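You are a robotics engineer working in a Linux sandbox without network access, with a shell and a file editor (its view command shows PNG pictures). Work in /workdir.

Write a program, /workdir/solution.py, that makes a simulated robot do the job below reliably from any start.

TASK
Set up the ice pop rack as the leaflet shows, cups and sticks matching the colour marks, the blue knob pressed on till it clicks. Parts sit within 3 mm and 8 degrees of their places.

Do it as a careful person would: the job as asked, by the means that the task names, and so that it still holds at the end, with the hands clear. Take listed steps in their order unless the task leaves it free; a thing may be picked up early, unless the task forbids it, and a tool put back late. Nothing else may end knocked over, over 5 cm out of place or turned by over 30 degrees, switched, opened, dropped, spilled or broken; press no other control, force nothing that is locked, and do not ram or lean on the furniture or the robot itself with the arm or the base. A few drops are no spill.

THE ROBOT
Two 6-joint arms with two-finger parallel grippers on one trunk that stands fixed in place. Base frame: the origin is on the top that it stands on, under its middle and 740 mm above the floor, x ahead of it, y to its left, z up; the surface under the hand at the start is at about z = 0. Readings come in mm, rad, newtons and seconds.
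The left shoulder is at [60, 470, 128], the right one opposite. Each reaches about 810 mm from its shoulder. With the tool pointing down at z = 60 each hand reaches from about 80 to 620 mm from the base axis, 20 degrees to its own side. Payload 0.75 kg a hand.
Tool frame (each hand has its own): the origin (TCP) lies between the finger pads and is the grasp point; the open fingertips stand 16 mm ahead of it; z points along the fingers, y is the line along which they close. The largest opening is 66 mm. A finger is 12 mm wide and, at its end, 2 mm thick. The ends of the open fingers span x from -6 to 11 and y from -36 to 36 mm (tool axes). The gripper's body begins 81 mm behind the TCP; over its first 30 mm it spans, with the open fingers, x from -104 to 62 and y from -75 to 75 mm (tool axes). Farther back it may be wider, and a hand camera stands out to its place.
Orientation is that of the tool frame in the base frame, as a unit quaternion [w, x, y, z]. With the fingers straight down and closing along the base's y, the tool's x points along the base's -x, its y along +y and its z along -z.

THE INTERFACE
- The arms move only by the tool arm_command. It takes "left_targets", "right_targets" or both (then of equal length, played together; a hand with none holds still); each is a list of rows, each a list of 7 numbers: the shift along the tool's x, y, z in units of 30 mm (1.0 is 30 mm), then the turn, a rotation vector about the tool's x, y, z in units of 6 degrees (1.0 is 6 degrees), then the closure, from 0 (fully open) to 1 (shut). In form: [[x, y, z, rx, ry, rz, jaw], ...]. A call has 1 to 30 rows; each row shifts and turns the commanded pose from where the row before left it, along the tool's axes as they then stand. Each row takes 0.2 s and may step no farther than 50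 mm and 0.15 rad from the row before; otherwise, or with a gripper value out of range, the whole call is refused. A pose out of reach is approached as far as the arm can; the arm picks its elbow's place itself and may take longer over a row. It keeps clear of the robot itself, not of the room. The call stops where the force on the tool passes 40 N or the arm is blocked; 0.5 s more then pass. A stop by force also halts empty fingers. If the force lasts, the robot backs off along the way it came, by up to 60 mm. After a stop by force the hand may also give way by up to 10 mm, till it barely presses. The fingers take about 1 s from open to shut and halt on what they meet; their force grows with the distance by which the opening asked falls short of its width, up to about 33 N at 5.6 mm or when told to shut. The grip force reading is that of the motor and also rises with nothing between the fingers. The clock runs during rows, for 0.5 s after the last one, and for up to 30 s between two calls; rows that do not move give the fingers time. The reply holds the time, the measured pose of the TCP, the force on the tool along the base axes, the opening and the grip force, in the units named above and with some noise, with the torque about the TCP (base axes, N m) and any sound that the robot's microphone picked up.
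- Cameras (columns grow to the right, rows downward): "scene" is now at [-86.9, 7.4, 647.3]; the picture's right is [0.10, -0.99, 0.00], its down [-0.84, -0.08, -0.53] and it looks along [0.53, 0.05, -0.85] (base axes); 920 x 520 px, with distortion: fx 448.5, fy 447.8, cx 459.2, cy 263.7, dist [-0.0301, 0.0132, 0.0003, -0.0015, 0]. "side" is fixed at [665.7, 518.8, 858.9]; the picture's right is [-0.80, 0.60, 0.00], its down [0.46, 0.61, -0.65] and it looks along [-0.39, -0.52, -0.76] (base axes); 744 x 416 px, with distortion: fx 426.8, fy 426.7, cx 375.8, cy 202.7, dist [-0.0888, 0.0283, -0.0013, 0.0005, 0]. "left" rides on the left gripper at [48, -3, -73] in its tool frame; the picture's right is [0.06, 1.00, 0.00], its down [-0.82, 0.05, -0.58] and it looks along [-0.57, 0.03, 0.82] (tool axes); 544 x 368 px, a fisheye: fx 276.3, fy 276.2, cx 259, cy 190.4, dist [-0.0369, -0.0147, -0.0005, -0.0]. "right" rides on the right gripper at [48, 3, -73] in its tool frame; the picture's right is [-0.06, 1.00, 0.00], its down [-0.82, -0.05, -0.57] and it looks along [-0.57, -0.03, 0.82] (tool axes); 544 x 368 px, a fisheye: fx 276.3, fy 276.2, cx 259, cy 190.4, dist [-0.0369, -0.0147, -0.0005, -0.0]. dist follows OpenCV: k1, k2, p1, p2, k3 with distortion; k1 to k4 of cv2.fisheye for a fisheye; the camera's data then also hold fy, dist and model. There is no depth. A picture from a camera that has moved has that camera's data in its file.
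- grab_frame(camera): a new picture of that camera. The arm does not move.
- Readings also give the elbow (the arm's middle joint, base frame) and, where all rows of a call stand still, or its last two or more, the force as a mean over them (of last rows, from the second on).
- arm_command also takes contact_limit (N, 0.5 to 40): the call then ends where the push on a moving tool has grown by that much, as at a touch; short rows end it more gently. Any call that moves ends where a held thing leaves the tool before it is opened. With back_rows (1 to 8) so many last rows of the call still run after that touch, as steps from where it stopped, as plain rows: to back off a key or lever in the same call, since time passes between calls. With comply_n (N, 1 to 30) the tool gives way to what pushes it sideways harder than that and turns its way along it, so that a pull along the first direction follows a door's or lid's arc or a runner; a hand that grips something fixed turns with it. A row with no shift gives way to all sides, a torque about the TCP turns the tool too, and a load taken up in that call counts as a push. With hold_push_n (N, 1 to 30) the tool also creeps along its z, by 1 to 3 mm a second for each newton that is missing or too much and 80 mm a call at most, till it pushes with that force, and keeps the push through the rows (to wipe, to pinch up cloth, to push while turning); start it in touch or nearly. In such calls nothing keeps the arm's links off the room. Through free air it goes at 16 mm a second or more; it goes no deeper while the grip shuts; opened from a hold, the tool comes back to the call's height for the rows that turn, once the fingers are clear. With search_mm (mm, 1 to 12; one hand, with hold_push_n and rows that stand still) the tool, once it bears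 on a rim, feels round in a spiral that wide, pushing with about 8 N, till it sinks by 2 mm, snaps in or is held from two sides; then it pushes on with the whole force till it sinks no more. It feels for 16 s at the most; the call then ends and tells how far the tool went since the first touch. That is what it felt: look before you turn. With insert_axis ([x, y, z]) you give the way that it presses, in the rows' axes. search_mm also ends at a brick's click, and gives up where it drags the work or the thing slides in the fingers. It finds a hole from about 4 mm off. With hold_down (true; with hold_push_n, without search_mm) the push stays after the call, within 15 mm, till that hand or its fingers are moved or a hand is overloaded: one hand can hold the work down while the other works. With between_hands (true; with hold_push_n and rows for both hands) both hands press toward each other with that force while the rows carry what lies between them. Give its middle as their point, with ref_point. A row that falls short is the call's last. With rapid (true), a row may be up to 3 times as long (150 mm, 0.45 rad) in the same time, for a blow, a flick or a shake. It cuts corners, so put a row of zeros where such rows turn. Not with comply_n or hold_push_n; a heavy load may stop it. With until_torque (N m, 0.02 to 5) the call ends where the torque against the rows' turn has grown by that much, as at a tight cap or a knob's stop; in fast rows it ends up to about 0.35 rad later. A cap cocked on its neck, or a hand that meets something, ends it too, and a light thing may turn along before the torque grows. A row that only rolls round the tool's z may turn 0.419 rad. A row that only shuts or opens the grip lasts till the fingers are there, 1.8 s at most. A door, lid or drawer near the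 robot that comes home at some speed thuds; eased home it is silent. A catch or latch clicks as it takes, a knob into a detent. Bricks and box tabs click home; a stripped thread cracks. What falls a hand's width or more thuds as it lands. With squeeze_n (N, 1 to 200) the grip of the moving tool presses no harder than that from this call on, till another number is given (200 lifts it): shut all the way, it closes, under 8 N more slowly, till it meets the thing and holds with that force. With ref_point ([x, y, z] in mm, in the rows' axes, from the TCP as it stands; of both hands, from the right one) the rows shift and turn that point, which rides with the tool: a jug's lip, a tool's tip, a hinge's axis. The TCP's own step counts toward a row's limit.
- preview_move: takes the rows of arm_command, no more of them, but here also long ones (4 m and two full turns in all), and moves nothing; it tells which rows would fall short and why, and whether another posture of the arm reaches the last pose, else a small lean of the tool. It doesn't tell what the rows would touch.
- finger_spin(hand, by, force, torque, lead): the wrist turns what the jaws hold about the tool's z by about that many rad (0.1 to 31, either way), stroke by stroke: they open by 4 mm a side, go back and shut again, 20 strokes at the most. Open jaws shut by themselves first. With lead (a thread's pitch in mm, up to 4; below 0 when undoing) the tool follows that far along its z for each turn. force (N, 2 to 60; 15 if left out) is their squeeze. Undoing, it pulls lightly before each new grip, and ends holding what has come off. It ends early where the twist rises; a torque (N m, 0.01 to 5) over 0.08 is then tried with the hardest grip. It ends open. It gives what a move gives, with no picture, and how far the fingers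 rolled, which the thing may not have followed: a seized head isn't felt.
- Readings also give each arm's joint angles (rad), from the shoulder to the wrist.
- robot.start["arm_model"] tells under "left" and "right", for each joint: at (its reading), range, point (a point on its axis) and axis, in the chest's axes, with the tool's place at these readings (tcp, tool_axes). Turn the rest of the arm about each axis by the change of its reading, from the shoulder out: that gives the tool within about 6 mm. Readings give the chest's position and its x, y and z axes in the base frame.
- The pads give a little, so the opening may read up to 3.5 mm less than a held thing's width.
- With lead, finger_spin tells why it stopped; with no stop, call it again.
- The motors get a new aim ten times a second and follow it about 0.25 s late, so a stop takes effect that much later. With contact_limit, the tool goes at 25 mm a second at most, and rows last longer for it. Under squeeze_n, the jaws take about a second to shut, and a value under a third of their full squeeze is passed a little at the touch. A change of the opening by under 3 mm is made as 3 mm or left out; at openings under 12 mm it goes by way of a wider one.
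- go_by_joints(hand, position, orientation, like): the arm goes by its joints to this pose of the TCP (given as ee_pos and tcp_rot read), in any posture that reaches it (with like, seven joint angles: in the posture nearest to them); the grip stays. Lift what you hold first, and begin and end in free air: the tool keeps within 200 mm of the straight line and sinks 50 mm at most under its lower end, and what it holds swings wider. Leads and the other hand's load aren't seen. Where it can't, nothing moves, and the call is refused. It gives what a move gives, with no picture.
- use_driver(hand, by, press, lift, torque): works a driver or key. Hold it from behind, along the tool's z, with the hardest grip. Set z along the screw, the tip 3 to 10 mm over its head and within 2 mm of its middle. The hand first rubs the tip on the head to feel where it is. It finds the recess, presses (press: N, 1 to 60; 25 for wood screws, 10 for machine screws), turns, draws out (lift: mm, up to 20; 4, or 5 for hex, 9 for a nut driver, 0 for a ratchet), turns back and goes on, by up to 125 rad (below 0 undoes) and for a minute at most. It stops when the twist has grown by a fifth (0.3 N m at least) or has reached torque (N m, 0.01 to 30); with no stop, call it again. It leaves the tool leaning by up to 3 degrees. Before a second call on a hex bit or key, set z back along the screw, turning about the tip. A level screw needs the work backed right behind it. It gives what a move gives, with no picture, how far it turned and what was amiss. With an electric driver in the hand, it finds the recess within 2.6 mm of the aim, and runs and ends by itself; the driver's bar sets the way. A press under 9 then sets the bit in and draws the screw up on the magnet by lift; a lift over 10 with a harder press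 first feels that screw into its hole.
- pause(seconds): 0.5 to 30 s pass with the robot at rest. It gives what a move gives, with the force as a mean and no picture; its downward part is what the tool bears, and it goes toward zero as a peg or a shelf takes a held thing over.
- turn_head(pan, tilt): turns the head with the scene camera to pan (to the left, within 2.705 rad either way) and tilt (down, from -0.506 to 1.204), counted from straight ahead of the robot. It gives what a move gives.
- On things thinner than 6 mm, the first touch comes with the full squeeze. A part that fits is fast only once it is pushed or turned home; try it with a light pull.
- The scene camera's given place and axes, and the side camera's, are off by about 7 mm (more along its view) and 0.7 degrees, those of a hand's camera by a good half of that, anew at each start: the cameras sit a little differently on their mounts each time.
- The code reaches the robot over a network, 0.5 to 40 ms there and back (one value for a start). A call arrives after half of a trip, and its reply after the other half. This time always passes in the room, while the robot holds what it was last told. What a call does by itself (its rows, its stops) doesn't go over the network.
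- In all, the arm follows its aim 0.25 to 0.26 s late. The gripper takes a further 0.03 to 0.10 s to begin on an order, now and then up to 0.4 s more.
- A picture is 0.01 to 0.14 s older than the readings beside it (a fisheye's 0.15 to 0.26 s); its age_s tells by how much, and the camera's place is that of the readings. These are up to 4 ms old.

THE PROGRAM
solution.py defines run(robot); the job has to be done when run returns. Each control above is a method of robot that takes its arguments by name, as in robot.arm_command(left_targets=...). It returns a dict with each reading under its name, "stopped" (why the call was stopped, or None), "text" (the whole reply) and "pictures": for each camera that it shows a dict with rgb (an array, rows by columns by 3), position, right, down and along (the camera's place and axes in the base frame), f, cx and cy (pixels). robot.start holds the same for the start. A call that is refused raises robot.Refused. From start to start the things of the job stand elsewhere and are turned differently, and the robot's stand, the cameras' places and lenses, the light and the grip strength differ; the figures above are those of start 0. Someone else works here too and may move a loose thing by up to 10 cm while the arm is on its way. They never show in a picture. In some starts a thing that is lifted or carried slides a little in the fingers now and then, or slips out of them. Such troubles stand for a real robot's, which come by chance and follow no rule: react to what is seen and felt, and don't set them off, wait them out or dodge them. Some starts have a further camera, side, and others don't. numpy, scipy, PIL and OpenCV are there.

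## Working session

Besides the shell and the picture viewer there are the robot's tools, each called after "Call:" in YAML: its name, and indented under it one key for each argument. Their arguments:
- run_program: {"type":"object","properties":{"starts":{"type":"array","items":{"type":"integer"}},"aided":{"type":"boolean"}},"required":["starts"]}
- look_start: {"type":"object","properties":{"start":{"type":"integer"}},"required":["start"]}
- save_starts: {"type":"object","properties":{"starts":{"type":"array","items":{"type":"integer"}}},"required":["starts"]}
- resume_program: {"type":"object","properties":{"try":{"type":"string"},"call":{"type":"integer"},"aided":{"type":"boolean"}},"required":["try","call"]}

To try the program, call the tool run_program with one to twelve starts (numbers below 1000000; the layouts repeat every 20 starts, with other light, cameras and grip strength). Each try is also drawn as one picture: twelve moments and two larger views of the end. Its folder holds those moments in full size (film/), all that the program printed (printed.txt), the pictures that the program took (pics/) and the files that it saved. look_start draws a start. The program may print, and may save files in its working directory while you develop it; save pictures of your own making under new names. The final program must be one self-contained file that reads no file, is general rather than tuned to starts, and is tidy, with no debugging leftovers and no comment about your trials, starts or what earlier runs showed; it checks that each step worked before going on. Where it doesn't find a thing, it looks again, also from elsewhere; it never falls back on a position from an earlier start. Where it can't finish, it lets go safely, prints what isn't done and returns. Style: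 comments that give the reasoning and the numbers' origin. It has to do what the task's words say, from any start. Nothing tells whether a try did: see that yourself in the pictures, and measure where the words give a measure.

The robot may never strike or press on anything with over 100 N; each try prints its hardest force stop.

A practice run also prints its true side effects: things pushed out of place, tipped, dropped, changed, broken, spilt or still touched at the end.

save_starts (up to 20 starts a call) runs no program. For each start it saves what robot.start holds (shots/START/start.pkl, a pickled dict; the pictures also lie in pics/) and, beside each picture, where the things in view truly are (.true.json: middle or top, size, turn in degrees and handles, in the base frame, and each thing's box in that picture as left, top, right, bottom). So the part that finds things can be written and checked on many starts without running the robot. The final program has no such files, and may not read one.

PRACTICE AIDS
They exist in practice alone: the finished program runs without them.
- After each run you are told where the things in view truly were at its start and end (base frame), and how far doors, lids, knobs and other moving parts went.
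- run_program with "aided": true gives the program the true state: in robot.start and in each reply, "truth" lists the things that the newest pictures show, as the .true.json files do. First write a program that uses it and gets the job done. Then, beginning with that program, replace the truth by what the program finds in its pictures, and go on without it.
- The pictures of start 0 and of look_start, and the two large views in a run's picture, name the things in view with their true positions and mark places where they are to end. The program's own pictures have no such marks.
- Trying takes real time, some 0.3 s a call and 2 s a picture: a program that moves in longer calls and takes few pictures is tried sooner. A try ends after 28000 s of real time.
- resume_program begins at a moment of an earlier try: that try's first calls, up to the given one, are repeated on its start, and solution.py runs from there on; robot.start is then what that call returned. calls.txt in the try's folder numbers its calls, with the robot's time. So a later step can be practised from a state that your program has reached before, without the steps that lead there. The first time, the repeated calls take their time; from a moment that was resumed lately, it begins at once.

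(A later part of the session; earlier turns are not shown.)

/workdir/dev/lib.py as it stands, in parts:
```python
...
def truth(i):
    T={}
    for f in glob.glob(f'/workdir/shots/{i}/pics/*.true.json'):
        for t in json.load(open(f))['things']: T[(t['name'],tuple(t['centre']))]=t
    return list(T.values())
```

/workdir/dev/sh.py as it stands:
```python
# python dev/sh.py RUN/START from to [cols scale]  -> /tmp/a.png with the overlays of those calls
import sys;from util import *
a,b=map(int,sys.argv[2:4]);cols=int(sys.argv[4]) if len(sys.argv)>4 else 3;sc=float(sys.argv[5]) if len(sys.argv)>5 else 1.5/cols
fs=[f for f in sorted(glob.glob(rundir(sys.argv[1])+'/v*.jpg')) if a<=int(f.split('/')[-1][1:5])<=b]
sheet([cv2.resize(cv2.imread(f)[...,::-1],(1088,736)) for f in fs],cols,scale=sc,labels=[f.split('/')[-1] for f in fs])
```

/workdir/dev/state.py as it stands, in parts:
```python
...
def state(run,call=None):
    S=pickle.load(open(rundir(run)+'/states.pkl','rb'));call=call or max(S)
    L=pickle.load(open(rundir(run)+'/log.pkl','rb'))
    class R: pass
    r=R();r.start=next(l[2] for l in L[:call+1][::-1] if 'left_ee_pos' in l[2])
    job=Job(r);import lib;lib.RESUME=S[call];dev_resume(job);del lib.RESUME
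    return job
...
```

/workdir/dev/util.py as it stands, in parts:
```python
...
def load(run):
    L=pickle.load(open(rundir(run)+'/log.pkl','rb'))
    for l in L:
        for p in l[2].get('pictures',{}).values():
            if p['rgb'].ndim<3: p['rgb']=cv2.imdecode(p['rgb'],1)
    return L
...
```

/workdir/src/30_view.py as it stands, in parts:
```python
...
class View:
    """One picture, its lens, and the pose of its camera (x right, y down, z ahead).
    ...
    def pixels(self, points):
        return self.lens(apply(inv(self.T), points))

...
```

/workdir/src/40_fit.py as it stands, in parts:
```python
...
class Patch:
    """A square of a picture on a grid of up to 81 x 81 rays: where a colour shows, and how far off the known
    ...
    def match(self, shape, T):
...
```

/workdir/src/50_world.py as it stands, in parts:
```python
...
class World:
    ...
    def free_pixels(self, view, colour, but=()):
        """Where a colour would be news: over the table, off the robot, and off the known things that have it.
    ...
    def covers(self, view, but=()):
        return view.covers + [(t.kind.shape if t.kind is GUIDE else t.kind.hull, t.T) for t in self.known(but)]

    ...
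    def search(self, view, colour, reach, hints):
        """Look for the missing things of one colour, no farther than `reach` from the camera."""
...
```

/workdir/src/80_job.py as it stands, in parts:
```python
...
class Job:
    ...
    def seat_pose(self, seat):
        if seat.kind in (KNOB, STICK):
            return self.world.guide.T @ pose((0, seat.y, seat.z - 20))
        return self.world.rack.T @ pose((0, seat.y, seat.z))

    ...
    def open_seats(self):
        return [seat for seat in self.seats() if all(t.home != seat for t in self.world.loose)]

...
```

```bash
cd /workdir
cat dev/t_dips.py dev/t_hover.py dev/grab.py dev/state.py dev/lib.py dev/util.py dev/t_moved.py; dev/py t_moved.py 19
```

```text
# python t_dips.py RUN... : success of stick entries by elbow angle
import sys,re
from lib import *
rows=[]
for run in sys.argv[1:]:
  for d in sorted(glob.glob(f'/workdir/runs/{int(run):03d}_*')):
    L=pickle.load(open(d+'/log.pkl','rb'));cur=None
    for l in open(d+'/notes.txt'):
        if '=====' in l:
            m=re.search(r"\[\('(\w+)', (\d+), (-?\d+)",l);cur=('stick' in l,m[1],int(m[3]))
        m=re.match(r'\[(\d+) \d+s\] (dipped|held back) \[(.*?)\]',l)
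        if m and cur[0]:
            o=[float(x) for x in m[3].split()]
            if m[2]=='held back' and o[2]<48: continue
            r=L[int(m[1])][2];q=joints_read(cur[1],r)
            rows.append((int(run),q[2],cur[2],m[2]=='dipped',*o[:2]))
R=np.array(rows)
for run in np.unique(R[:,0]):
  for a,b in ((0,.8),(.8,.9),(.9,1),(1,1.2),(1.2,1.5),(1.5,3)):
    r=R[(R[:,0]==run)&(R[:,1]>=a)&(R[:,1]<b)];print(int(run),a,b,len(r),'ok %.2f'%r[:,3].mean() if len(r) else '', 'leans',r[:,2].mean().round() if len(r) else '')
for lean in np.unique(R[:,2]): r=R[R[:,2]==lean];print('lean',lean,len(r),r[:,3].mean().round(2),'q2',r[:,1].mean().round(2))
# python t_hover.py RUN/START ... : redo each hover search offline and compare with the truth
from grab import *
import time
def truth_of(d,thing):
    tr=[t for t in d['truth'] or [] if t['name'].endswith(thing.kind.name) and (thing.kind not in (CUP,STICK) or t['name'].startswith(thing.colour))]
    return tr
if __name__=='__main__':
  for run in sys.argv[1:]:
    V=cached(run);keys=sorted(V);prev=None
    for n in keys:
        d=V[n]
        first=d['caller']=='take' and not (prev is not None and V[prev]['caller']=='take' and n-prev==2);prev=n
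        if not first: continue
        v=mk(d);w=mkworld(d);thing=w.loose[d['handled']];old=thing.middle;t0=time.time()
        w.seek(v,thing)
        if thing.T is None: print(run,n,thing,'LOST');continue
        tr=min(truth_of(d,thing),key=lambda t:norm(thing.middle-t['centre']),default=None)
        print(run,n,thing,thing.middle,f'tilt {tilt(thing.T)/DEG:.0f}',*([thing.middle-tr['centre'],tr['tilt']] if tr else []),f'{time.time()-t0:.1f}s',[str(t) for t in w.loose if t.T is None])
# cached(run) -> {call: dict(picture, T, covers..., world things)} replayed with that run's own solution.py
from replay import *
import lib
def views(run,upto=10**9):
    src=open(rundir(run)+'/solution.py').read()
    G={'__name__':'sol'};exec(src,G);G['_D']['dir']=None;D=G['_D'];G['note']=lambda *a:None
    V={};ol=G['Job'].look
    def look(s,arm=None):
        v=ol(s,arm);w=s.world
        V[D['n']]=dict(picture=v.picture,T=v.T,rack=w.rack.T,hand=arm and arm.hand,tool=arm and arm.tool,opening=arm and arm.opening,grip=arm.grip if arm and arm.load else None,
           load=arm and arm.load and (arm.load.kind.name,arm.load.colour),truth=D['truth'],marks=w.marks,table=w.table,caller=sys._getframe(1).f_code.co_name,
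           arms=[(a.hand,a.q,a.opening) for a in s.arms],handled=None if getattr(s,'handled',None) is None else w.loose.index(s.handled),
           world=[(t.T,t.held,bool(t.home)) for t in [w.rack,w.leaflet,w.battens]+w.loose]);return v
    G['Job'].look=look
    job=G['Job'](G['dev_begin'](Replay(run,upto)))
    try: job.work()
    except (End,G['Unfinished']): pass
    return V
import sys
def cached(run,upto=10**9):
    f='/tmp/views'+str(run).replace('/','_')+'.pkl'
    if not os.path.exists(f): pickle.dump(views(run,upto),open(f,'wb'))
    return pickle.load(open(f,'rb'))
def mk(d):
    c=[(STAND,np.eye(4))]+[b for h,q,o in d['arms'] if h!=d['hand'] for b in arm_bodies(h,q,o)]
    v=View(d['picture'],c+([(fingers(round(d['opening']),1.0),d['tool'])] if d['hand'] else []));v.T=d['T'];return v
def mkworld(d):
    w=World();w.marks,w.table=d['marks'],d['table']
    for t,(T,held,home) in zip([w.rack,w.leaflet,w.battens]+w.loose,d['world']): t.T,t.held,t.home=T,held,home
    return w
from lib import *
def state(run,call=None):
    S=pickle.load(open(rundir(run)+'/states.pkl','rb'));call=call or max(S)
    L=pickle.load(open(rundir(run)+'/log.pkl','rb'))
    class R: pass
    r=R();r.start=next(l[2] for l in L[:call+1][::-1] if 'left_ee_pos' in l[2])
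    job=Job(r);import lib;lib.RESUME=S[call];dev_resume(job);del lib.RESUME
    return job
def dump(w):
    for t in [w.rack,w.leaflet,w.battens]+w.loose: print(' ',t,None if t.T is None else (t.middle,round(tilt(t.T)/DEG,1),round(heading(t.T[:,0])/DEG)),'home'*bool(t.home))
if __name__=='__main__':
    import sys
    dump(state(sys.argv[1],int(sys.argv[2]) if sys.argv[2:] else None).world)
import os; os.environ["OPENBLAS_NUM_THREADS"]="1"
import glob as _g
for _f in sorted(_g.glob('/workdir/src/*.py')): exec(compile(open(_f).read(),_f,'exec'))
exec(open('/workdir/dev/hooks.py').read());_D['dir']=None
from util import *
np.set_printoptions(suppress=True,linewidth=200,precision=2)
def overlay(sights,scale=2,flip=True,crop=None):
    v=sights[0][0];im=cv2.resize(v.rgb,None,fx=scale,fy=scale,interpolation=cv2.INTER_CUBIC)
    for s in sights:
        e=Edges(s,3)
        if not len(e.points): continue
        g,b=e.choose(s.seen,1.0)
        for p,bb in zip(e.start,b):
            cv2.circle(im,tuple(int(round(x)) for x in ((p+.5)*scale-.5)*8),7,(255,0,255) if bb<.3 else (0,0,255),-1,cv2.LINE_AA,3)
    if crop is not None: im=im[max(0,int(crop[1]*scale)):int(crop[3]*scale),max(0,int(crop[0]*scale)):int(crop[2]*scale)]
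    return im[::-1,::-1] if flip and v.fisheye else im
def painted(v):
    col=dict(table=(0,90,90),pale=(220,220,220),wood=(150,90,20),red=(255,0,0),yellow=(255,255,0),green=(0,255,0),blue=(0,80,255))
    return sum(v.paint(c)[...,None]*np.array(k) for c,k in col.items()).clip(0,255).astype(np.uint8)
from basic import q2R
def read_pose(r,h): return pose(r[h+'_ee_pos'],Rotation.from_quat(np.roll(r[h+'_tcp_rot'],-1)).as_matrix())
def start(i): return pickle.load(open(f'/workdir/shots/{i}/start.pkl','rb'))
def truth(i):
    T={}
    for f in glob.glob(f'/workdir/shots/{i}/pics/*.true.json'):
        for t in json.load(open(f))['things']: T[(t['name'],tuple(t['centre']))]=t
    return list(T.values())
import pickle,cv2,numpy as np,glob,json
def rundir(run):
    r,*s=str(run).split('/')
    return sorted(glob.glob(f'/workdir/runs/{int(r):03d}_start{s[0] if s else "*"}'))[0]
def load(run):
    L=pickle.load(open(rundir(run)+'/log.pkl','rb'))
    for l in L:
        for p in l[2].get('pictures',{}).values():
            if p['rgb'].ndim<3: p['rgb']=cv2.imdecode(p['rgb'],1)
    return L
def shots(log):
    out=[];last=log[0][2]
    for i,(n,k,r,note) in enumerate(log):
        if 'left_ee_pos' in r: last=r
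        if n=='grab_frame': out.append((k['camera'],r['pictures'][k['camera']],last,r.get('truth'),i))
    return out
def sheet(ims,cols,path='/tmp/a.png',scale=1,labels=None):
    ims=[cv2.resize(np.ascontiguousarray(i),None,fx=scale,fy=scale,interpolation=cv2.INTER_CUBIC if scale>1 else cv2.INTER_AREA) for i in ims]
    if labels is not None:
        for i,l in zip(ims,labels): cv2.putText(i,str(l),(5,18),0,.6,(255,255,255),2)
    h=max(i.shape[0] for i in ims);w=max(i.shape[1] for i in ims)
    rows=-(-len(ims)//cols);S=np.zeros((rows*h,cols*w,3),np.uint8)
    for k,i in enumerate(ims): S[k//cols*h:k//cols*h+i.shape[0],k%cols*w:k%cols*w+i.shape[1]]=i
    cv2.imwrite(path,S[...,::-1])
def plots(panels,cols,path='/tmp/a.png',size=(700,170)):
    """panels: list of (title,[(x,y),...])"""
    ims=[];C=[(0,0,200),(220,0,0),(0,150,0),(200,120,0)]
    for title,ss in panels:
        im=np.full((size[1],size[0],3),255,np.uint8);X=np.concatenate([s[0] for s in ss]);Y=np.concatenate([s[1] for s in ss])
        x0,x1=X.min(),X.max();y0,y1=np.percentile(Y,[.5,99.5])
        for (x,y),c in zip(ss,C*3):
            for a,b in zip(x,y): cv2.circle(im,(int(10+(a-x0)/(x1-x0+1e-9)*(size[0]-20)),int(size[1]-8-(b-y0)/(y1-y0+1e-9)*(size[1]-16))),1,c,-1)
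        cv2.putText(im,f'{title} x {x0:.0f}..{x1:.0f} y {y0:.1f}..{y1:.1f}',(5,12),0,.45,(0,0,0),1);im[-1]=im[:,-1]=0;ims.append(im)
    sheet(ims,cols,path)
# python t_moved.py RUN... : takes at which the part was not where it had been seen
import sys,glob,re
for r in sys.argv[1:]:
  for f in sorted(glob.glob(f'/workdir/runs/{int(r):03d}_*/notes.txt')):
    last=''
    for l in open(f):
        if '=====' in l: last=l[:70].strip()
        if 'seen off by' in l:
            v=[float(x) for x in l.split('by')[1].strip(' []\n').split()]
            if v[0]**2+v[1]**2+v[2]**2>225 or max(map(abs,v[3:]))>20: print(f.split('/')[3],last,v)
        if re.search(r'hover lost',l): print(f.split('/')[3],last,l.strip()[:80])
019_start43 [233 420s] ===== the guide [272.73  16.9   19.78] 0 [('left', 56, 0, 0 [236 429s] hover lost ['the guide']
019_start45 [256 431s] ===== the knob [ 465.26 -140.87   12.01] 0 [('right', 26, 8 [-1.36, 14.1, -0.59, -71.78, 0.02, -0.02]
```

```bash
cd /workdir; cat > dev/t_moved2.py <<'E'
# first place at which each part was gone for, against the true start places of that layout
import sys,re
from lib import *
for r in sys.argv[1:]:
  for f in sorted(glob.glob(f'/workdir/runs/{int(r):03d}_*/notes.txt')):
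    s=int(f.split('start')[1].split('/')[0]);TR=truth(s%20);seen=[]
    for l in open(f):
        m=re.search(r'===== the (.*?) \[(.*?)\]',l)
        if m: name=m[1]
        m=re.search(r'\] near \[(.*?)\]',l)
        if m: seen.append((name,np.array(m[1].split(),float)))
    for t in TR:
        if 'rest' in t['name'] or 'rack' in t['name'] or 'leaf' in t['name']: continue
        d=min([norm(p[:2]-t['centre'][:2]) for n,p in seen if all(w in t['name'] for w in n.split())],default=-1)
        if d>8 or d<0: print(f.split('/')[3],t['name'],t['centre'],round(d))
E
dev/py t_moved2.py 13 14 16 19 | awk '{print}' | grep -v "013_\|014_start1[027]" | head -40
cat > dev/t_stray.py <<'E'
# stray of the first step of each stick dip
import sys,re
from lib import *
allp=[]
for r in sys.argv[1:]:
  for f in sorted(glob.glob(f'/workdir/runs/{int(r):03d}_*/notes.txt')):
    rows=[];prev='';k=0
    for l in open(f):
        if '=====' in l: st='stick' in l;hand=re.search(r"\('(\w+)'",l)[1][0];k+=1
        m=re.search(r'feel 9.00 \S+ \S+ \[(.*?)\]',l)
        if m and 'error' in prev and st: rows.append((hand,k,*np.array(m[1].split(),float)))
        prev=l
    print(f.split('/')[3],' '.join(f'{h}{k}:{x:.1f},{y:.1f}' for h,k,x,y,z in rows))
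    allp+=[(a[3],b[3],a[1]==b[1]) for a,b in zip(rows,rows[1:]) if a[0]==b[0]=='r']
A=np.array(allp);print(np.corrcoef(A[:,:2].T),A[:,1].mean(),A[:,1].std(),np.corrcoef(A[A[:,2]>0,:2].T))
E
dev/py t_stray.py 16 19
```

```text
014_start16 red ice pop stick [227.0, -319.0, 48.0] 9
014_start19 red ice pop stick [325.0, -341.0, 48.0] 11
014_start19 yellow ice pop stick [473.0, -246.0, 48.0] 10
014_start19 green ice pop stick [309.0, -238.0, 48.0] 10
014_start19 yellow ice pop stick [317.0, -290.0, 48.0] 11
014_start19 green ice pop cup [230.0, 466.0, 37.0] 8
014_start19 green ice pop stick [458.0, -349.0, 48.0] 12
014_start19 red ice pop stick [465.0, -297.0, 48.0] 10
016_start30 lock knob [117.0, -50.0, 13.0] 75
016_start35 red ice pop stick [311.0, -310.0, 48.0] 9
016_start35 yellow ice pop stick [501.0, -209.0, 48.0] 9
016_start35 green ice pop stick [511.0, -313.0, 48.0] 9
016_start35 red ice pop stick [506.0, -261.0, 48.0] 8
019_start41 green ice pop stick [457.0, -331.0, 48.0] 8
019_start45 red ice pop stick [289.0, -338.0, 48.0] 9
019_start45 yellow ice pop stick [416.0, -301.0, 48.0] 10
019_start45 green ice pop stick [269.0, -236.0, 48.0] 9
019_start45 yellow ice pop stick [279.0, -287.0, 48.0] 9
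019_start45 green ice pop stick [438.0, -403.0, 48.0] 10
019_start45 red ice pop cup [157.0, -101.0, 37.0] 8
019_start45 red ice pop stick [427.0, -352.0, 48.0] 9
019_start47 red ice pop stick [248.0, -483.0, 48.0] 12
019_start47 yellow ice pop stick [429.0, -284.0, 48.0] 9
019_start47 green ice pop stick [271.0, -382.0, 48.0] 10
019_start47 yellow ice pop stick [259.0, -433.0, 48.0] 10
019_start47 green ice pop stick [408.0, -386.0, 48.0] 10
019_start47 red ice pop stick [418.0, -335.0, 48.0] 9
019_start59 red ice pop cup [493.0, 225.0, 37.0] 8
019_start59 red ice pop stick [325.0, -341.0, 48.0] 10
019_start59 yellow ice pop stick [473.0, -246.0, 48.0] 10
019_start59 green ice pop cup [450.0, 116.0, 37.0] 8
019_start59 green ice pop stick [309.0, -238.0, 48.0] 10
019_start59 yellow ice pop cup [191.0, 301.0, 37.0] 8
019_start59 yellow ice pop stick [317.0, -290.0, 48.0] 11
019_start59 green ice pop cup [230.0, 466.0, 37.0] 8
019_start59 green ice pop stick [458.0, -349.0, 48.0] 11
019_start59 red ice pop cup [143.0, 218.0, 37.0] 8
019_start59 red ice pop stick [465.0, -297.0, 48.0] 10
016_start20 r11:-0.1,0.2 r11:0.3,0.7 r12:0.4,0.7 r13:0.3,1.7 r14:0.8,0.5 r15:1.4,1.7 r15:1.2,0.7 r16:1.5,1.4
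016_start21 r11:0.6,0.2 r12:1.1,0.9 r13:0.4,0.8 r14:0.5,0.8 r15:0.5,0.6 r16:0.3,1.0
016_start23 r10:0.9,0.6 r10:0.9,0.8 l11:1.5,-0.4 r12:0.9,0.2 l13:1.6,-0.5 r14:1.2,1.7 r14:1.4,1.7 r14:0.4,0.0 r15:0.8,0.7 r16:1.1,1.4 r17:1.1,0.6
016_start24 r10:-0.3,0.4 r11:0.4,1.0 r12:-0.0,0.8 r13:0.2,1.8 r13:0.7,1.5 r13:1.0,1.9 r14:1.1,-0.1 r14:0.1,0.7 r15:0.7,0.8
016_start26 r10:1.3,0.4 r11:0.3,0.6 r12:0.7,0.4 r13:0.8,1.0 r13:1.7,1.3 r14:1.0,0.7 r15:1.0,0.5
016_start29 r9:0.4,-0.0 r10:1.1,1.7 r11:0.9,1.1 r12:0.2,1.3 r13:0.5,1.5 r14:0.1,1.3
016_start30 r12:1.9,2.5 r12:1.0,1.1 r12:1.1,1.8 r12:1.4,1.7 r12:0.2,0.8 r12:1.3,1.1 r12:0.7,0.4 r13:0.3,0.5 r14:0.5,0.8 r15:1.1,1.6 r15:-0.3,0.9 r16:0.6,0.3 r17:1.0,1.2
016_start32 r9:0.7,0.8 r10:1.3,0.7 r11:0.5,0.0 r12:0.4,0.0 r13:0.5,1.1 r14:0.8,1.2 r14:0.5,0.9
016_start33 r10:0.4,0.1 r11:1.1,1.5 r11:1.5,1.3 r12:0.5,1.1 r13:0.7,-0.8 r13:0.8,0.1 r14:1.9,1.2 r15:1.0,0.7
016_start35 r9:0.7,0.7 l10:1.3,-0.8 r11:0.2,1.5 r11:-0.1,-0.1 l12:1.1,-1.1 l12:0.7,-1.2 r13:-0.4,1.2 r14:1.4,2.2 r14:0.2,0.6 r15:0.7,1.1 r16:0.7,1.0
016_start37 r9:-0.2,0.1 r10:1.1,1.7 r10:1.0,1.0 r11:-0.1,0.2 r12:0.8,1.3 r12:0.6,1.1 r13:0.4,0.8 r14:0.7,0.5 r14:1.0,1.4
016_start38 r9:0.7,1.2 l11:1.0,-0.9 r12:0.9,1.1 l14:0.5,-1.7 r15:1.1,0.2 r16:0.0,-1.2 r16:0.2,-0.3 r17:0.3,1.6 r17:-0.6,-1.7 r17:1.2,1.2 r18:0.7,1.1
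019_start40 r10:0.8,2.4 r10:1.2,1.4 r10:0.6,0.7 r11:1.2,1.2 r11:1.4,1.7 r11:0.4,0.9 r11:1.2,1.8 r11:-0.6,-0.6 r11:0.6,0.5 r12:0.8,1.4 r13:0.3,1.4 r13:0.6,1.8 r13:-0.0,0.7 r14:-0.0,1.5 r14:0.9,1.3 r15:1.7,1.5
019_start41 r10:0.9,0.9 r11:-0.1,1.4 r12:0.7,0.5 r13:0.6,1.6 r13:0.2,0.6 r14:0.3,1.0 r15:2.4,0.6
019_start42 r10:0.1,0.8 r10:-0.0,1.1 r11:0.4,0.6 r12:1.2,2.0 r13:0.6,1.0 r13:1.0,1.0 r14:0.9,0.8 r14:0.9,1.5 r14:0.5,1.0 r15:-0.6,1.5 r15:-0.1,1.4
019_start43 r11:1.1,1.0 r11:0.4,0.5 l12:1.4,-0.4 r13:0.6,0.6 l14:1.1,-0.9 r15:1.3,1.0 r16:1.1,-0.1 r17:0.4,1.4 r17:0.1,0.4 r18:0.1,1.7 r18:1.6,1.5
019_start44 r9:0.3,1.0 r10:0.6,-0.0 r10:0.2,1.5 r10:0.2,2.2 r10:0.1,0.3 r12:0.5,0.7 r13:1.1,0.6 r14:0.7,1.4 r15:-0.0,1.2
019_start45 r11:0.5,0.1 r12:0.6,-0.3 r13:0.7,0.4 r14:1.2,0.9 r15:1.4,0.6 r16:1.0,-0.3
019_start47 r9:0.7,1.2 r10:0.9,1.8 r10:0.2,0.8 r11:-0.1,-0.0 r12:0.7,0.7 r13:0.5,0.8 r14:0.8,0.9
019_start51 r10:1.6,0.8 r11:0.5,-0.5 r12:1.0,1.3 r12:0.5,0.8 r13:1.0,0.2 r14:2.7,1.8 r14:1.0,0.9 r15:0.7,0.7
019_start54 r9:-0.3,-0.6 l10:0.1,-1.7 l10:1.3,-1.1 r11:0.2,0.6 l12:0.2,-0.7 r13:1.1,1.7 r13:0.6,1.6 r13:-0.7,0.8 r14:0.3,1.2 r14:-0.6,1.5 r15:0.1,1.4 r16:0.3,0.7
019_start56 r9:-0.2,0.8 l10:1.4,-0.0 r11:0.2,0.9 l12:0.2,0.2 l12:0.4,-0.2 l12:1.4,-0.9 r13:0.7,1.5 r13:0.2,0.6 r14:0.4,0.6 r15:1.1,1.2 r15:0.5,0.9 r16:1.3,1.4
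019_start58 r9:-0.3,0.4 r9:-0.2,0.6 l10:0.3,-0.9 l10:0.7,-1.0 r11:1.1,1.1 l12:0.9,-1.7 l12:1.6,-0.8 r13:-0.1,0.1 r14:0.5,0.8 r15:0.3,0.4 r16:0.7,0.5
019_start59 r10:0.6,-0.0 l11:0.5,-0.5 r12:1.4,1.4 r12:0.3,1.0 r12:0.5,0.5 r13:0.3,0.1 r14:0.4,0.3 r15:1.0,1.0 r15:0.8,0.9 r16:1.5,1.7 r16:0.8,0.8
[[1.   0.04]
 [0.04 1.  ]] 0.9138323353293414 0.6209310534078345 [[1.   0.09]
 [0.09 1.  ]]
```

```bash
cd /workdir; grep -n "=====\|lost\|hunt" runs/016_start30/notes.txt | cut -c1-150; dev/py state.py 16/30 $(dev/py -c "import pickle;print(min(pickle.load(open('/workdir/runs/016_start30/states.pkl','rb'))))" 2>/dev/null || echo 18) | tail -4
```

```text
17:[18 53s] survey lost []
18:[18 53s] ===== the red cup [ 94.38 211.29  37.  ] 108 [('left', 52, 10, 1.4)]
49:[45 110s] ===== the yellow cup [225.13 433.89  37.  ] 70 [('left', 52, -10, 1.5)]
82:[73 150s] ===== the green cup [484.69 332.23  37.  ] 32 [('left', 52, 20, 1.8)]
112:[100 188s] ===== the yellow cup [117.52 101.3   37.  ] -32 [('right', 52, 10, 1.3)]
147:[132 234s] ===== the green cup [559.29 310.24  38.64] -70 [('left', 52, 0, 0.0), ('right', 52, 0, 1.0)]
163:[153 271s] ===== the green cup [188.72   2.73  35.57] -70 [('right', 52, 0, 1.0)]
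198:[185 316s] ===== the red cup [445.31 106.83  37.  ] -108 [('left', 52, 0, 0.1), ('right', 52, 0, 1.0)]
215:[205 354s] ===== the red cup [189.73  -0.02  35.44] -108 [('right', 52, 0, 1.0)]
245:[233 395s] ===== the guide [273.98 -88.17  16.38] 0 [('right', 56, 10, 0.3)]
276:[263 432s] ===== the knob [120.2  -51.26  15.27] 0 [('right', 26, 10, 0.1)]
279:[267 438s] near lost ['the knob']
280:[270 445s] survey lost []
281:[270 445s] ===== the knob [ 141.27 -117.76   13.  ] 0 [('right', 26, 10, 0.1)]
315:[300 482s] ===== the red stick [ 403.94 -340.12   48.  ] 108 [('right', 24, 30, 1.4)]
425:[414 602s] ===== the yellow stick [ 426.17 -292.94   50.  ] 70 [('right', 24, 20, 0.7)]
455:[441 637s] ===== the green stick [ 242.67 -316.23   47.76] 32 [('right', 24, 10, 0.4)]
489:[470 676s] ===== the yellow stick [ 250.71 -366.92   47.99] -32 [('right', 24, 10, 0.3)]
536:[512 724s] ===== the green stick [ 379.12 -385.39   48.93] -70 [('right', 24, 10, 0.3)]
568:[540 758s] ===== the red stick [ 259.39 -418.62   48.23] -108 [('right', 24, 10, 0.3)]
601:[573 801s] survey lost []
  the red stick (array([ 404.  , -340.24,   48.  ]), np.float64(0.0), 152) 
  the yellow stick (array([ 428.29, -293.82,   47.93]), np.float64(0.0), 148) 
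  the green stick (array([ 380.36, -386.27,   48.06]), np.float64(0.1), 153) 
  the knob (array([117.69, -49.  ,  13.  ]), np.float64(0.0), 0) 
```

```bash
cd /workdir; sed -n 276,285p runs/016_start30/notes.txt | cut -c1-150; dev/py sh.py 16/30 263 275 3 0.5
```

```text
[263 432s] ===== the knob [120.2  -51.26  15.27] 0 [('right', 26, 10, 0.1)]
[265 437s] hover [119.89 -51.95  15.51] tilt 0
[265 437s] seen off by [ 0.37  0.69  0.24 -0.01  0.21 -0.  ]
[267 438s] near lost ['the knob']
[270 445s] survey lost []
[270 445s] ===== the knob [ 141.27 -117.76   13.  ] 0 [('right', 26, 10, 0.1)]
[272 452s] hover [ 142.61 -120.7    15.26] tilt 0
[272 452s] seen off by [-2.34  2.26  2.26 -0.24  0.06 -0.  ]
[274 453s] near [ 142.61 -120.4    15.13] tilt 1
[274 453s] seen off by [ 0.12 -0.19 -0.13 -0.4   0.04 -0.  ]
```

View /tmp/a.png

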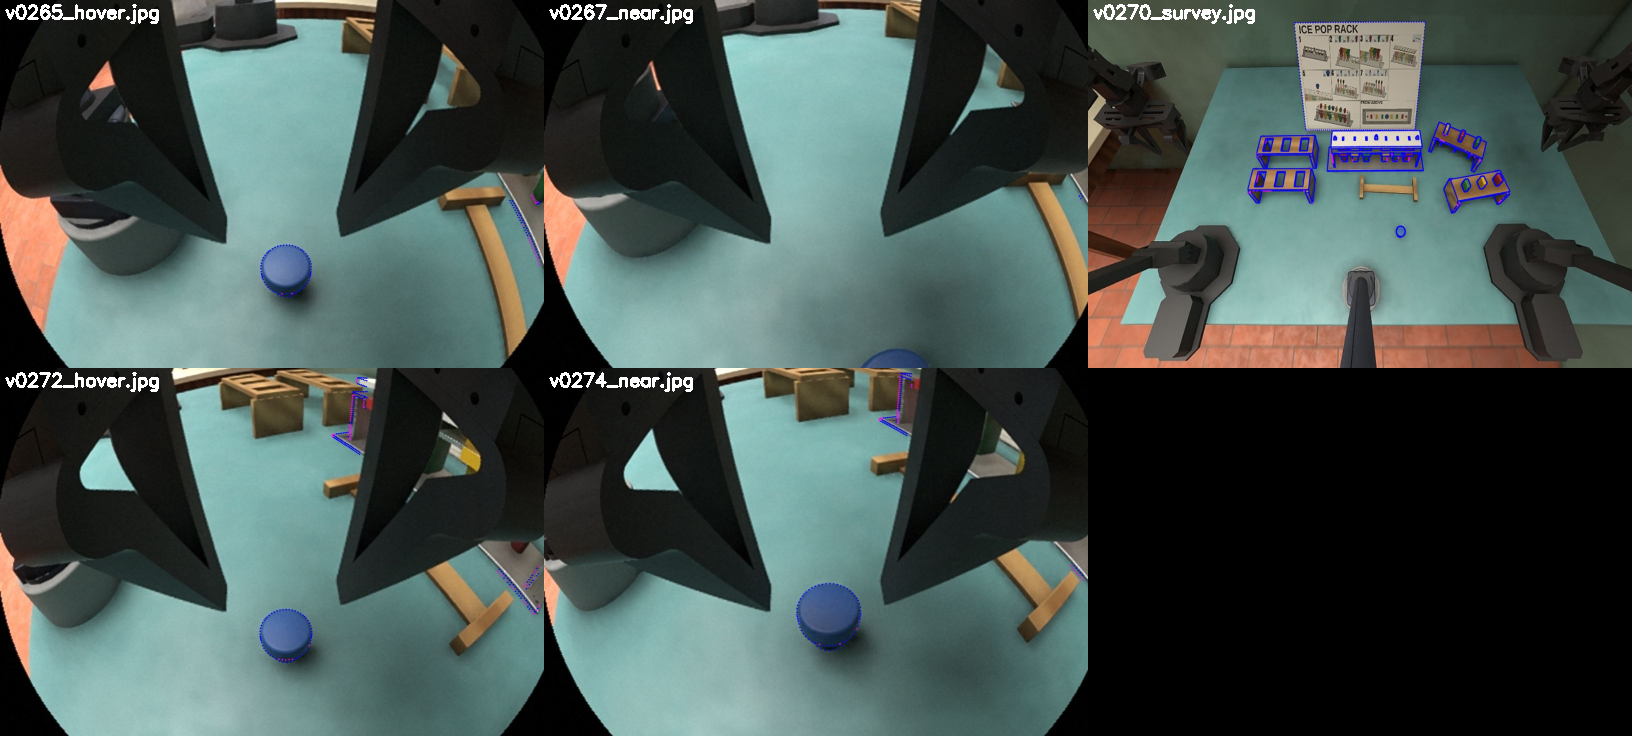

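```bash
cd /workdir; cat > dev/t_review.py <<'E'
import sys
from state import *
for r in sys.argv[1:]:
  for d in sorted(glob.glob(f'/workdir/runs/{int(r):03d}_*')):
    run=r+'/'+d.split('start')[1];job=state(run);w=job.world
    L=pickle.load(open(d+'/log.pkl','rb'))
    if L[-1][0]!='grab_frame': continue
    p=L[-1][2]['pictures']['scene'];p['rgb']=cv2.imdecode(p['rgb'],1)
    v=View(p,[(STAND,np.eye(4))]);v.T=v.T@job.head_error
    for s in job.open_seats():
        t=next(t for t in w.loose if (t.kind,t.colour)==s[:2] and not t.home);t.home=s;t.T=job.seat_pose(s)
    out=[]
    for t in sorted((t for t in w.loose if t.home and t.kind is not GUIDE),key=lambda t:(t.kind.name,-t.T[1,3])):
        hull,scale,pixel=t.kind.hull,v.scale(t.middle),v.pixels(t.middle)
        patch=Patch(v,t.colour,w.free_pixels(v,t.colour,[t]),pixel,(hull.radius+14)*scale+4,w.covers(v,[t]))
        m=patch.match(hull,t.T);out.append(f'{t.kind.name[0]}{m.quality:.2f}/{m.shown/m.whole:.1f}')
    print(run,*out)
E
dev/py t_review.py 16 19
```

```text
16/20 c0.86/0.1 c0.51/0.1 c0.77/0.1 c0.39/0.1 c0.72/0.1 c0.89/0.1 k0.98/1.0 s0.97/0.7 s0.95/0.8 s0.97/0.8 s0.93/0.8 s0.96/0.8 s0.98/0.8
16/21 c0.94/0.1 c0.79/0.1 c0.81/0.1 c0.90/0.1 c0.91/0.1 c0.95/0.1 k0.99/1.0 s0.93/0.8 s0.87/0.8 s0.93/0.8 s0.92/0.8 s0.88/0.8 s0.97/0.8
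16/23 c0.91/0.1 c0.85/0.1 c0.95/0.1 c0.95/0.1 c0.90/0.1 c0.87/0.1 k0.98/1.0 s0.93/0.8 s0.85/0.8 s0.91/0.8 s0.92/0.8 s0.96/0.8 s0.98/0.8
16/24 c0.91/0.1 c0.78/0.1 c0.87/0.1 c0.72/0.1 c0.80/0.1 c0.92/0.1 k0.99/1.0 s0.97/0.6 s0.94/0.8 s0.95/0.8 s0.91/0.8 s0.96/0.8 s0.94/0.8
16/26 c0.90/0.1 c0.75/0.1 c0.85/0.1 c0.86/0.1 c0.88/0.1 c0.95/0.1 k0.98/1.0 s0.94/0.8 s0.89/0.8 s0.87/0.8 s0.89/0.8 s0.83/0.8 s0.94/0.8
16/29 c0.91/0.1 c0.65/0.1 c0.79/0.1 c0.62/0.1 c0.86/0.1 c0.93/0.1 k0.98/1.0 s0.96/0.8 s0.91/0.9 s0.94/0.8 s0.92/0.8 s0.93/0.8 s0.97/0.8
16/30 c0.94/0.1 c0.65/0.1 c0.90/0.1 c0.74/0.1 c0.88/0.1 c0.95/0.1 k0.98/1.0 s0.96/0.8 s0.93/0.8 s0.94/0.9 s0.91/0.8 s0.90/0.8 s0.96/0.8
16/32 c0.92/0.1 c0.92/0.1 c0.84/0.1 c0.85/0.1 c0.85/0.1 c0.94/0.1 k0.98/1.0 s0.95/0.8 s0.92/0.8 s0.95/0.8 s0.95/0.8 s0.86/0.8 s0.95/0.8
16/33 c0.95/0.1 c0.80/0.1 c0.88/0.1 c0.87/0.1 c0.75/0.1 c0.87/0.1 k0.97/1.0 s0.92/0.8 s0.90/0.8 s0.89/0.8 s0.87/0.8 s0.84/0.8 s0.94/0.8
16/35 c0.90/0.1 c0.86/0.1 c0.86/0.1 c0.67/0.1 c0.83/0.1 c0.89/0.1 k0.98/1.0 s0.95/0.5 s0.79/0.5 s0.88/0.6 s0.91/0.6 s0.91/0.6 s0.96/0.6
16/37 c0.91/0.1 c0.71/0.1 c0.85/0.1 c0.60/0.1 c0.71/0.1 c0.93/0.1 k0.99/1.0 s0.98/0.8 s0.92/0.8 s0.97/0.8 s0.91/0.8 s0.94/0.8 s0.92/0.8
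16/38 c0.95/0.1 c0.74/0.1 c0.83/0.1 c0.89/0.1 c0.90/0.1 c0.95/0.1 k0.97/1.0 s0.97/0.8 s0.85/0.8 s0.91/0.8 s0.96/0.8 s0.97/0.8 s0.97/0.8
19/40 c0.88/0.1 c0.64/0.1 c0.79/0.1 c0.81/0.1 c0.90/0.1 c0.93/0.1 k0.99/1.0 s0.25/0.8 s0.94/0.8 s0.94/0.8 s0.91/0.8 s0.92/0.8 s0.97/0.8
19/41 c0.95/0.1 c0.50/0.1 c0.83/0.1 c0.53/0.1 c0.86/0.1 c0.95/0.1 k0.98/1.0 s0.97/0.8 s0.90/0.8 s0.90/0.8 s0.89/0.8 s0.85/0.8 s0.89/0.8
19/42 c0.87/0.1 c0.91/0.1 c0.96/0.1 c0.91/0.1 c0.92/0.1 c0.89/0.1 k0.98/1.0 s0.96/0.8 s0.85/0.8 s0.90/0.8 s0.86/0.8 s0.85/0.8 s0.95/0.8
19/43 c0.93/0.1 c0.89/0.1 c0.93/0.1 c0.89/0.1 c0.92/0.1 c0.92/0.1 k0.98/1.0 s0.93/0.8 s0.86/0.8 s0.92/0.8 s0.92/0.8 s0.94/0.9 s0.95/0.8
19/44 c0.87/0.1 c0.51/0.1 c0.72/0.1 c0.50/0.1 c0.73/0.1 c0.92/0.1 k0.97/1.0 s0.97/0.8 s0.90/0.8 s0.96/0.8 s0.91/0.8 s0.91/0.6 s0.94/0.8
19/45 c0.90/0.1 c0.91/0.1 c0.90/0.1 c0.84/0.1 c0.93/0.1 c0.91/0.1 k0.98/1.0 s0.97/0.8 s0.94/0.8 s0.92/0.9 s0.89/0.8 s0.91/0.8 s0.97/0.8
19/47 c0.92/0.1 c0.73/0.1 c0.84/0.1 c0.51/0.1 c0.78/0.1 c0.82/0.1 k0.99/1.0 s0.97/0.9 s0.94/0.8 s0.98/0.8 s0.94/0.8 s0.94/0.8 s0.97/0.8
19/51 c0.93/0.1 c0.92/0.1 c0.95/0.1 c0.86/0.1 c0.90/0.1 c0.91/0.1 k0.99/1.0 s0.98/0.8 s0.91/0.8 s0.94/0.8 s0.87/0.8 s0.92/0.8 s0.97/0.8
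19/54 c0.76/0.1 c0.65/0.1 c0.54/0.1 c0.32/0.1 c0.62/0.1 c0.85/0.1 k0.97/1.0 s0.95/0.6 s0.88/0.6 s0.94/0.6 s0.92/0.7 s0.96/0.6 s0.92/0.7
19/56 c0.88/0.1 c0.65/0.1 c0.52/0.1 c0.56/0.1 c0.71/0.1 c0.88/0.1 k0.97/1.0 s0.92/0.6 s0.90/0.8 s0.87/0.7 s0.93/0.8 s0.85/0.8 s0.95/0.7
19/58 c0.93/0.1 c0.66/0.1 c0.80/0.1 c0.75/0.1 c0.84/0.1 c0.94/0.1 k0.99/1.0 s0.96/0.8 s0.85/0.8 s0.92/0.8 s0.92/0.8 s0.95/0.8 s0.96/0.8
19/59 c0.93/0.1 c0.74/0.1 c0.89/0.1 c0.77/0.1 c0.88/0.1 c0.93/0.1 k0.98/1.0 s0.97/0.8 s0.90/0.8 s0.93/0.8 s0.92/0.8 s0.92/0.8 s0.97/0.8
```

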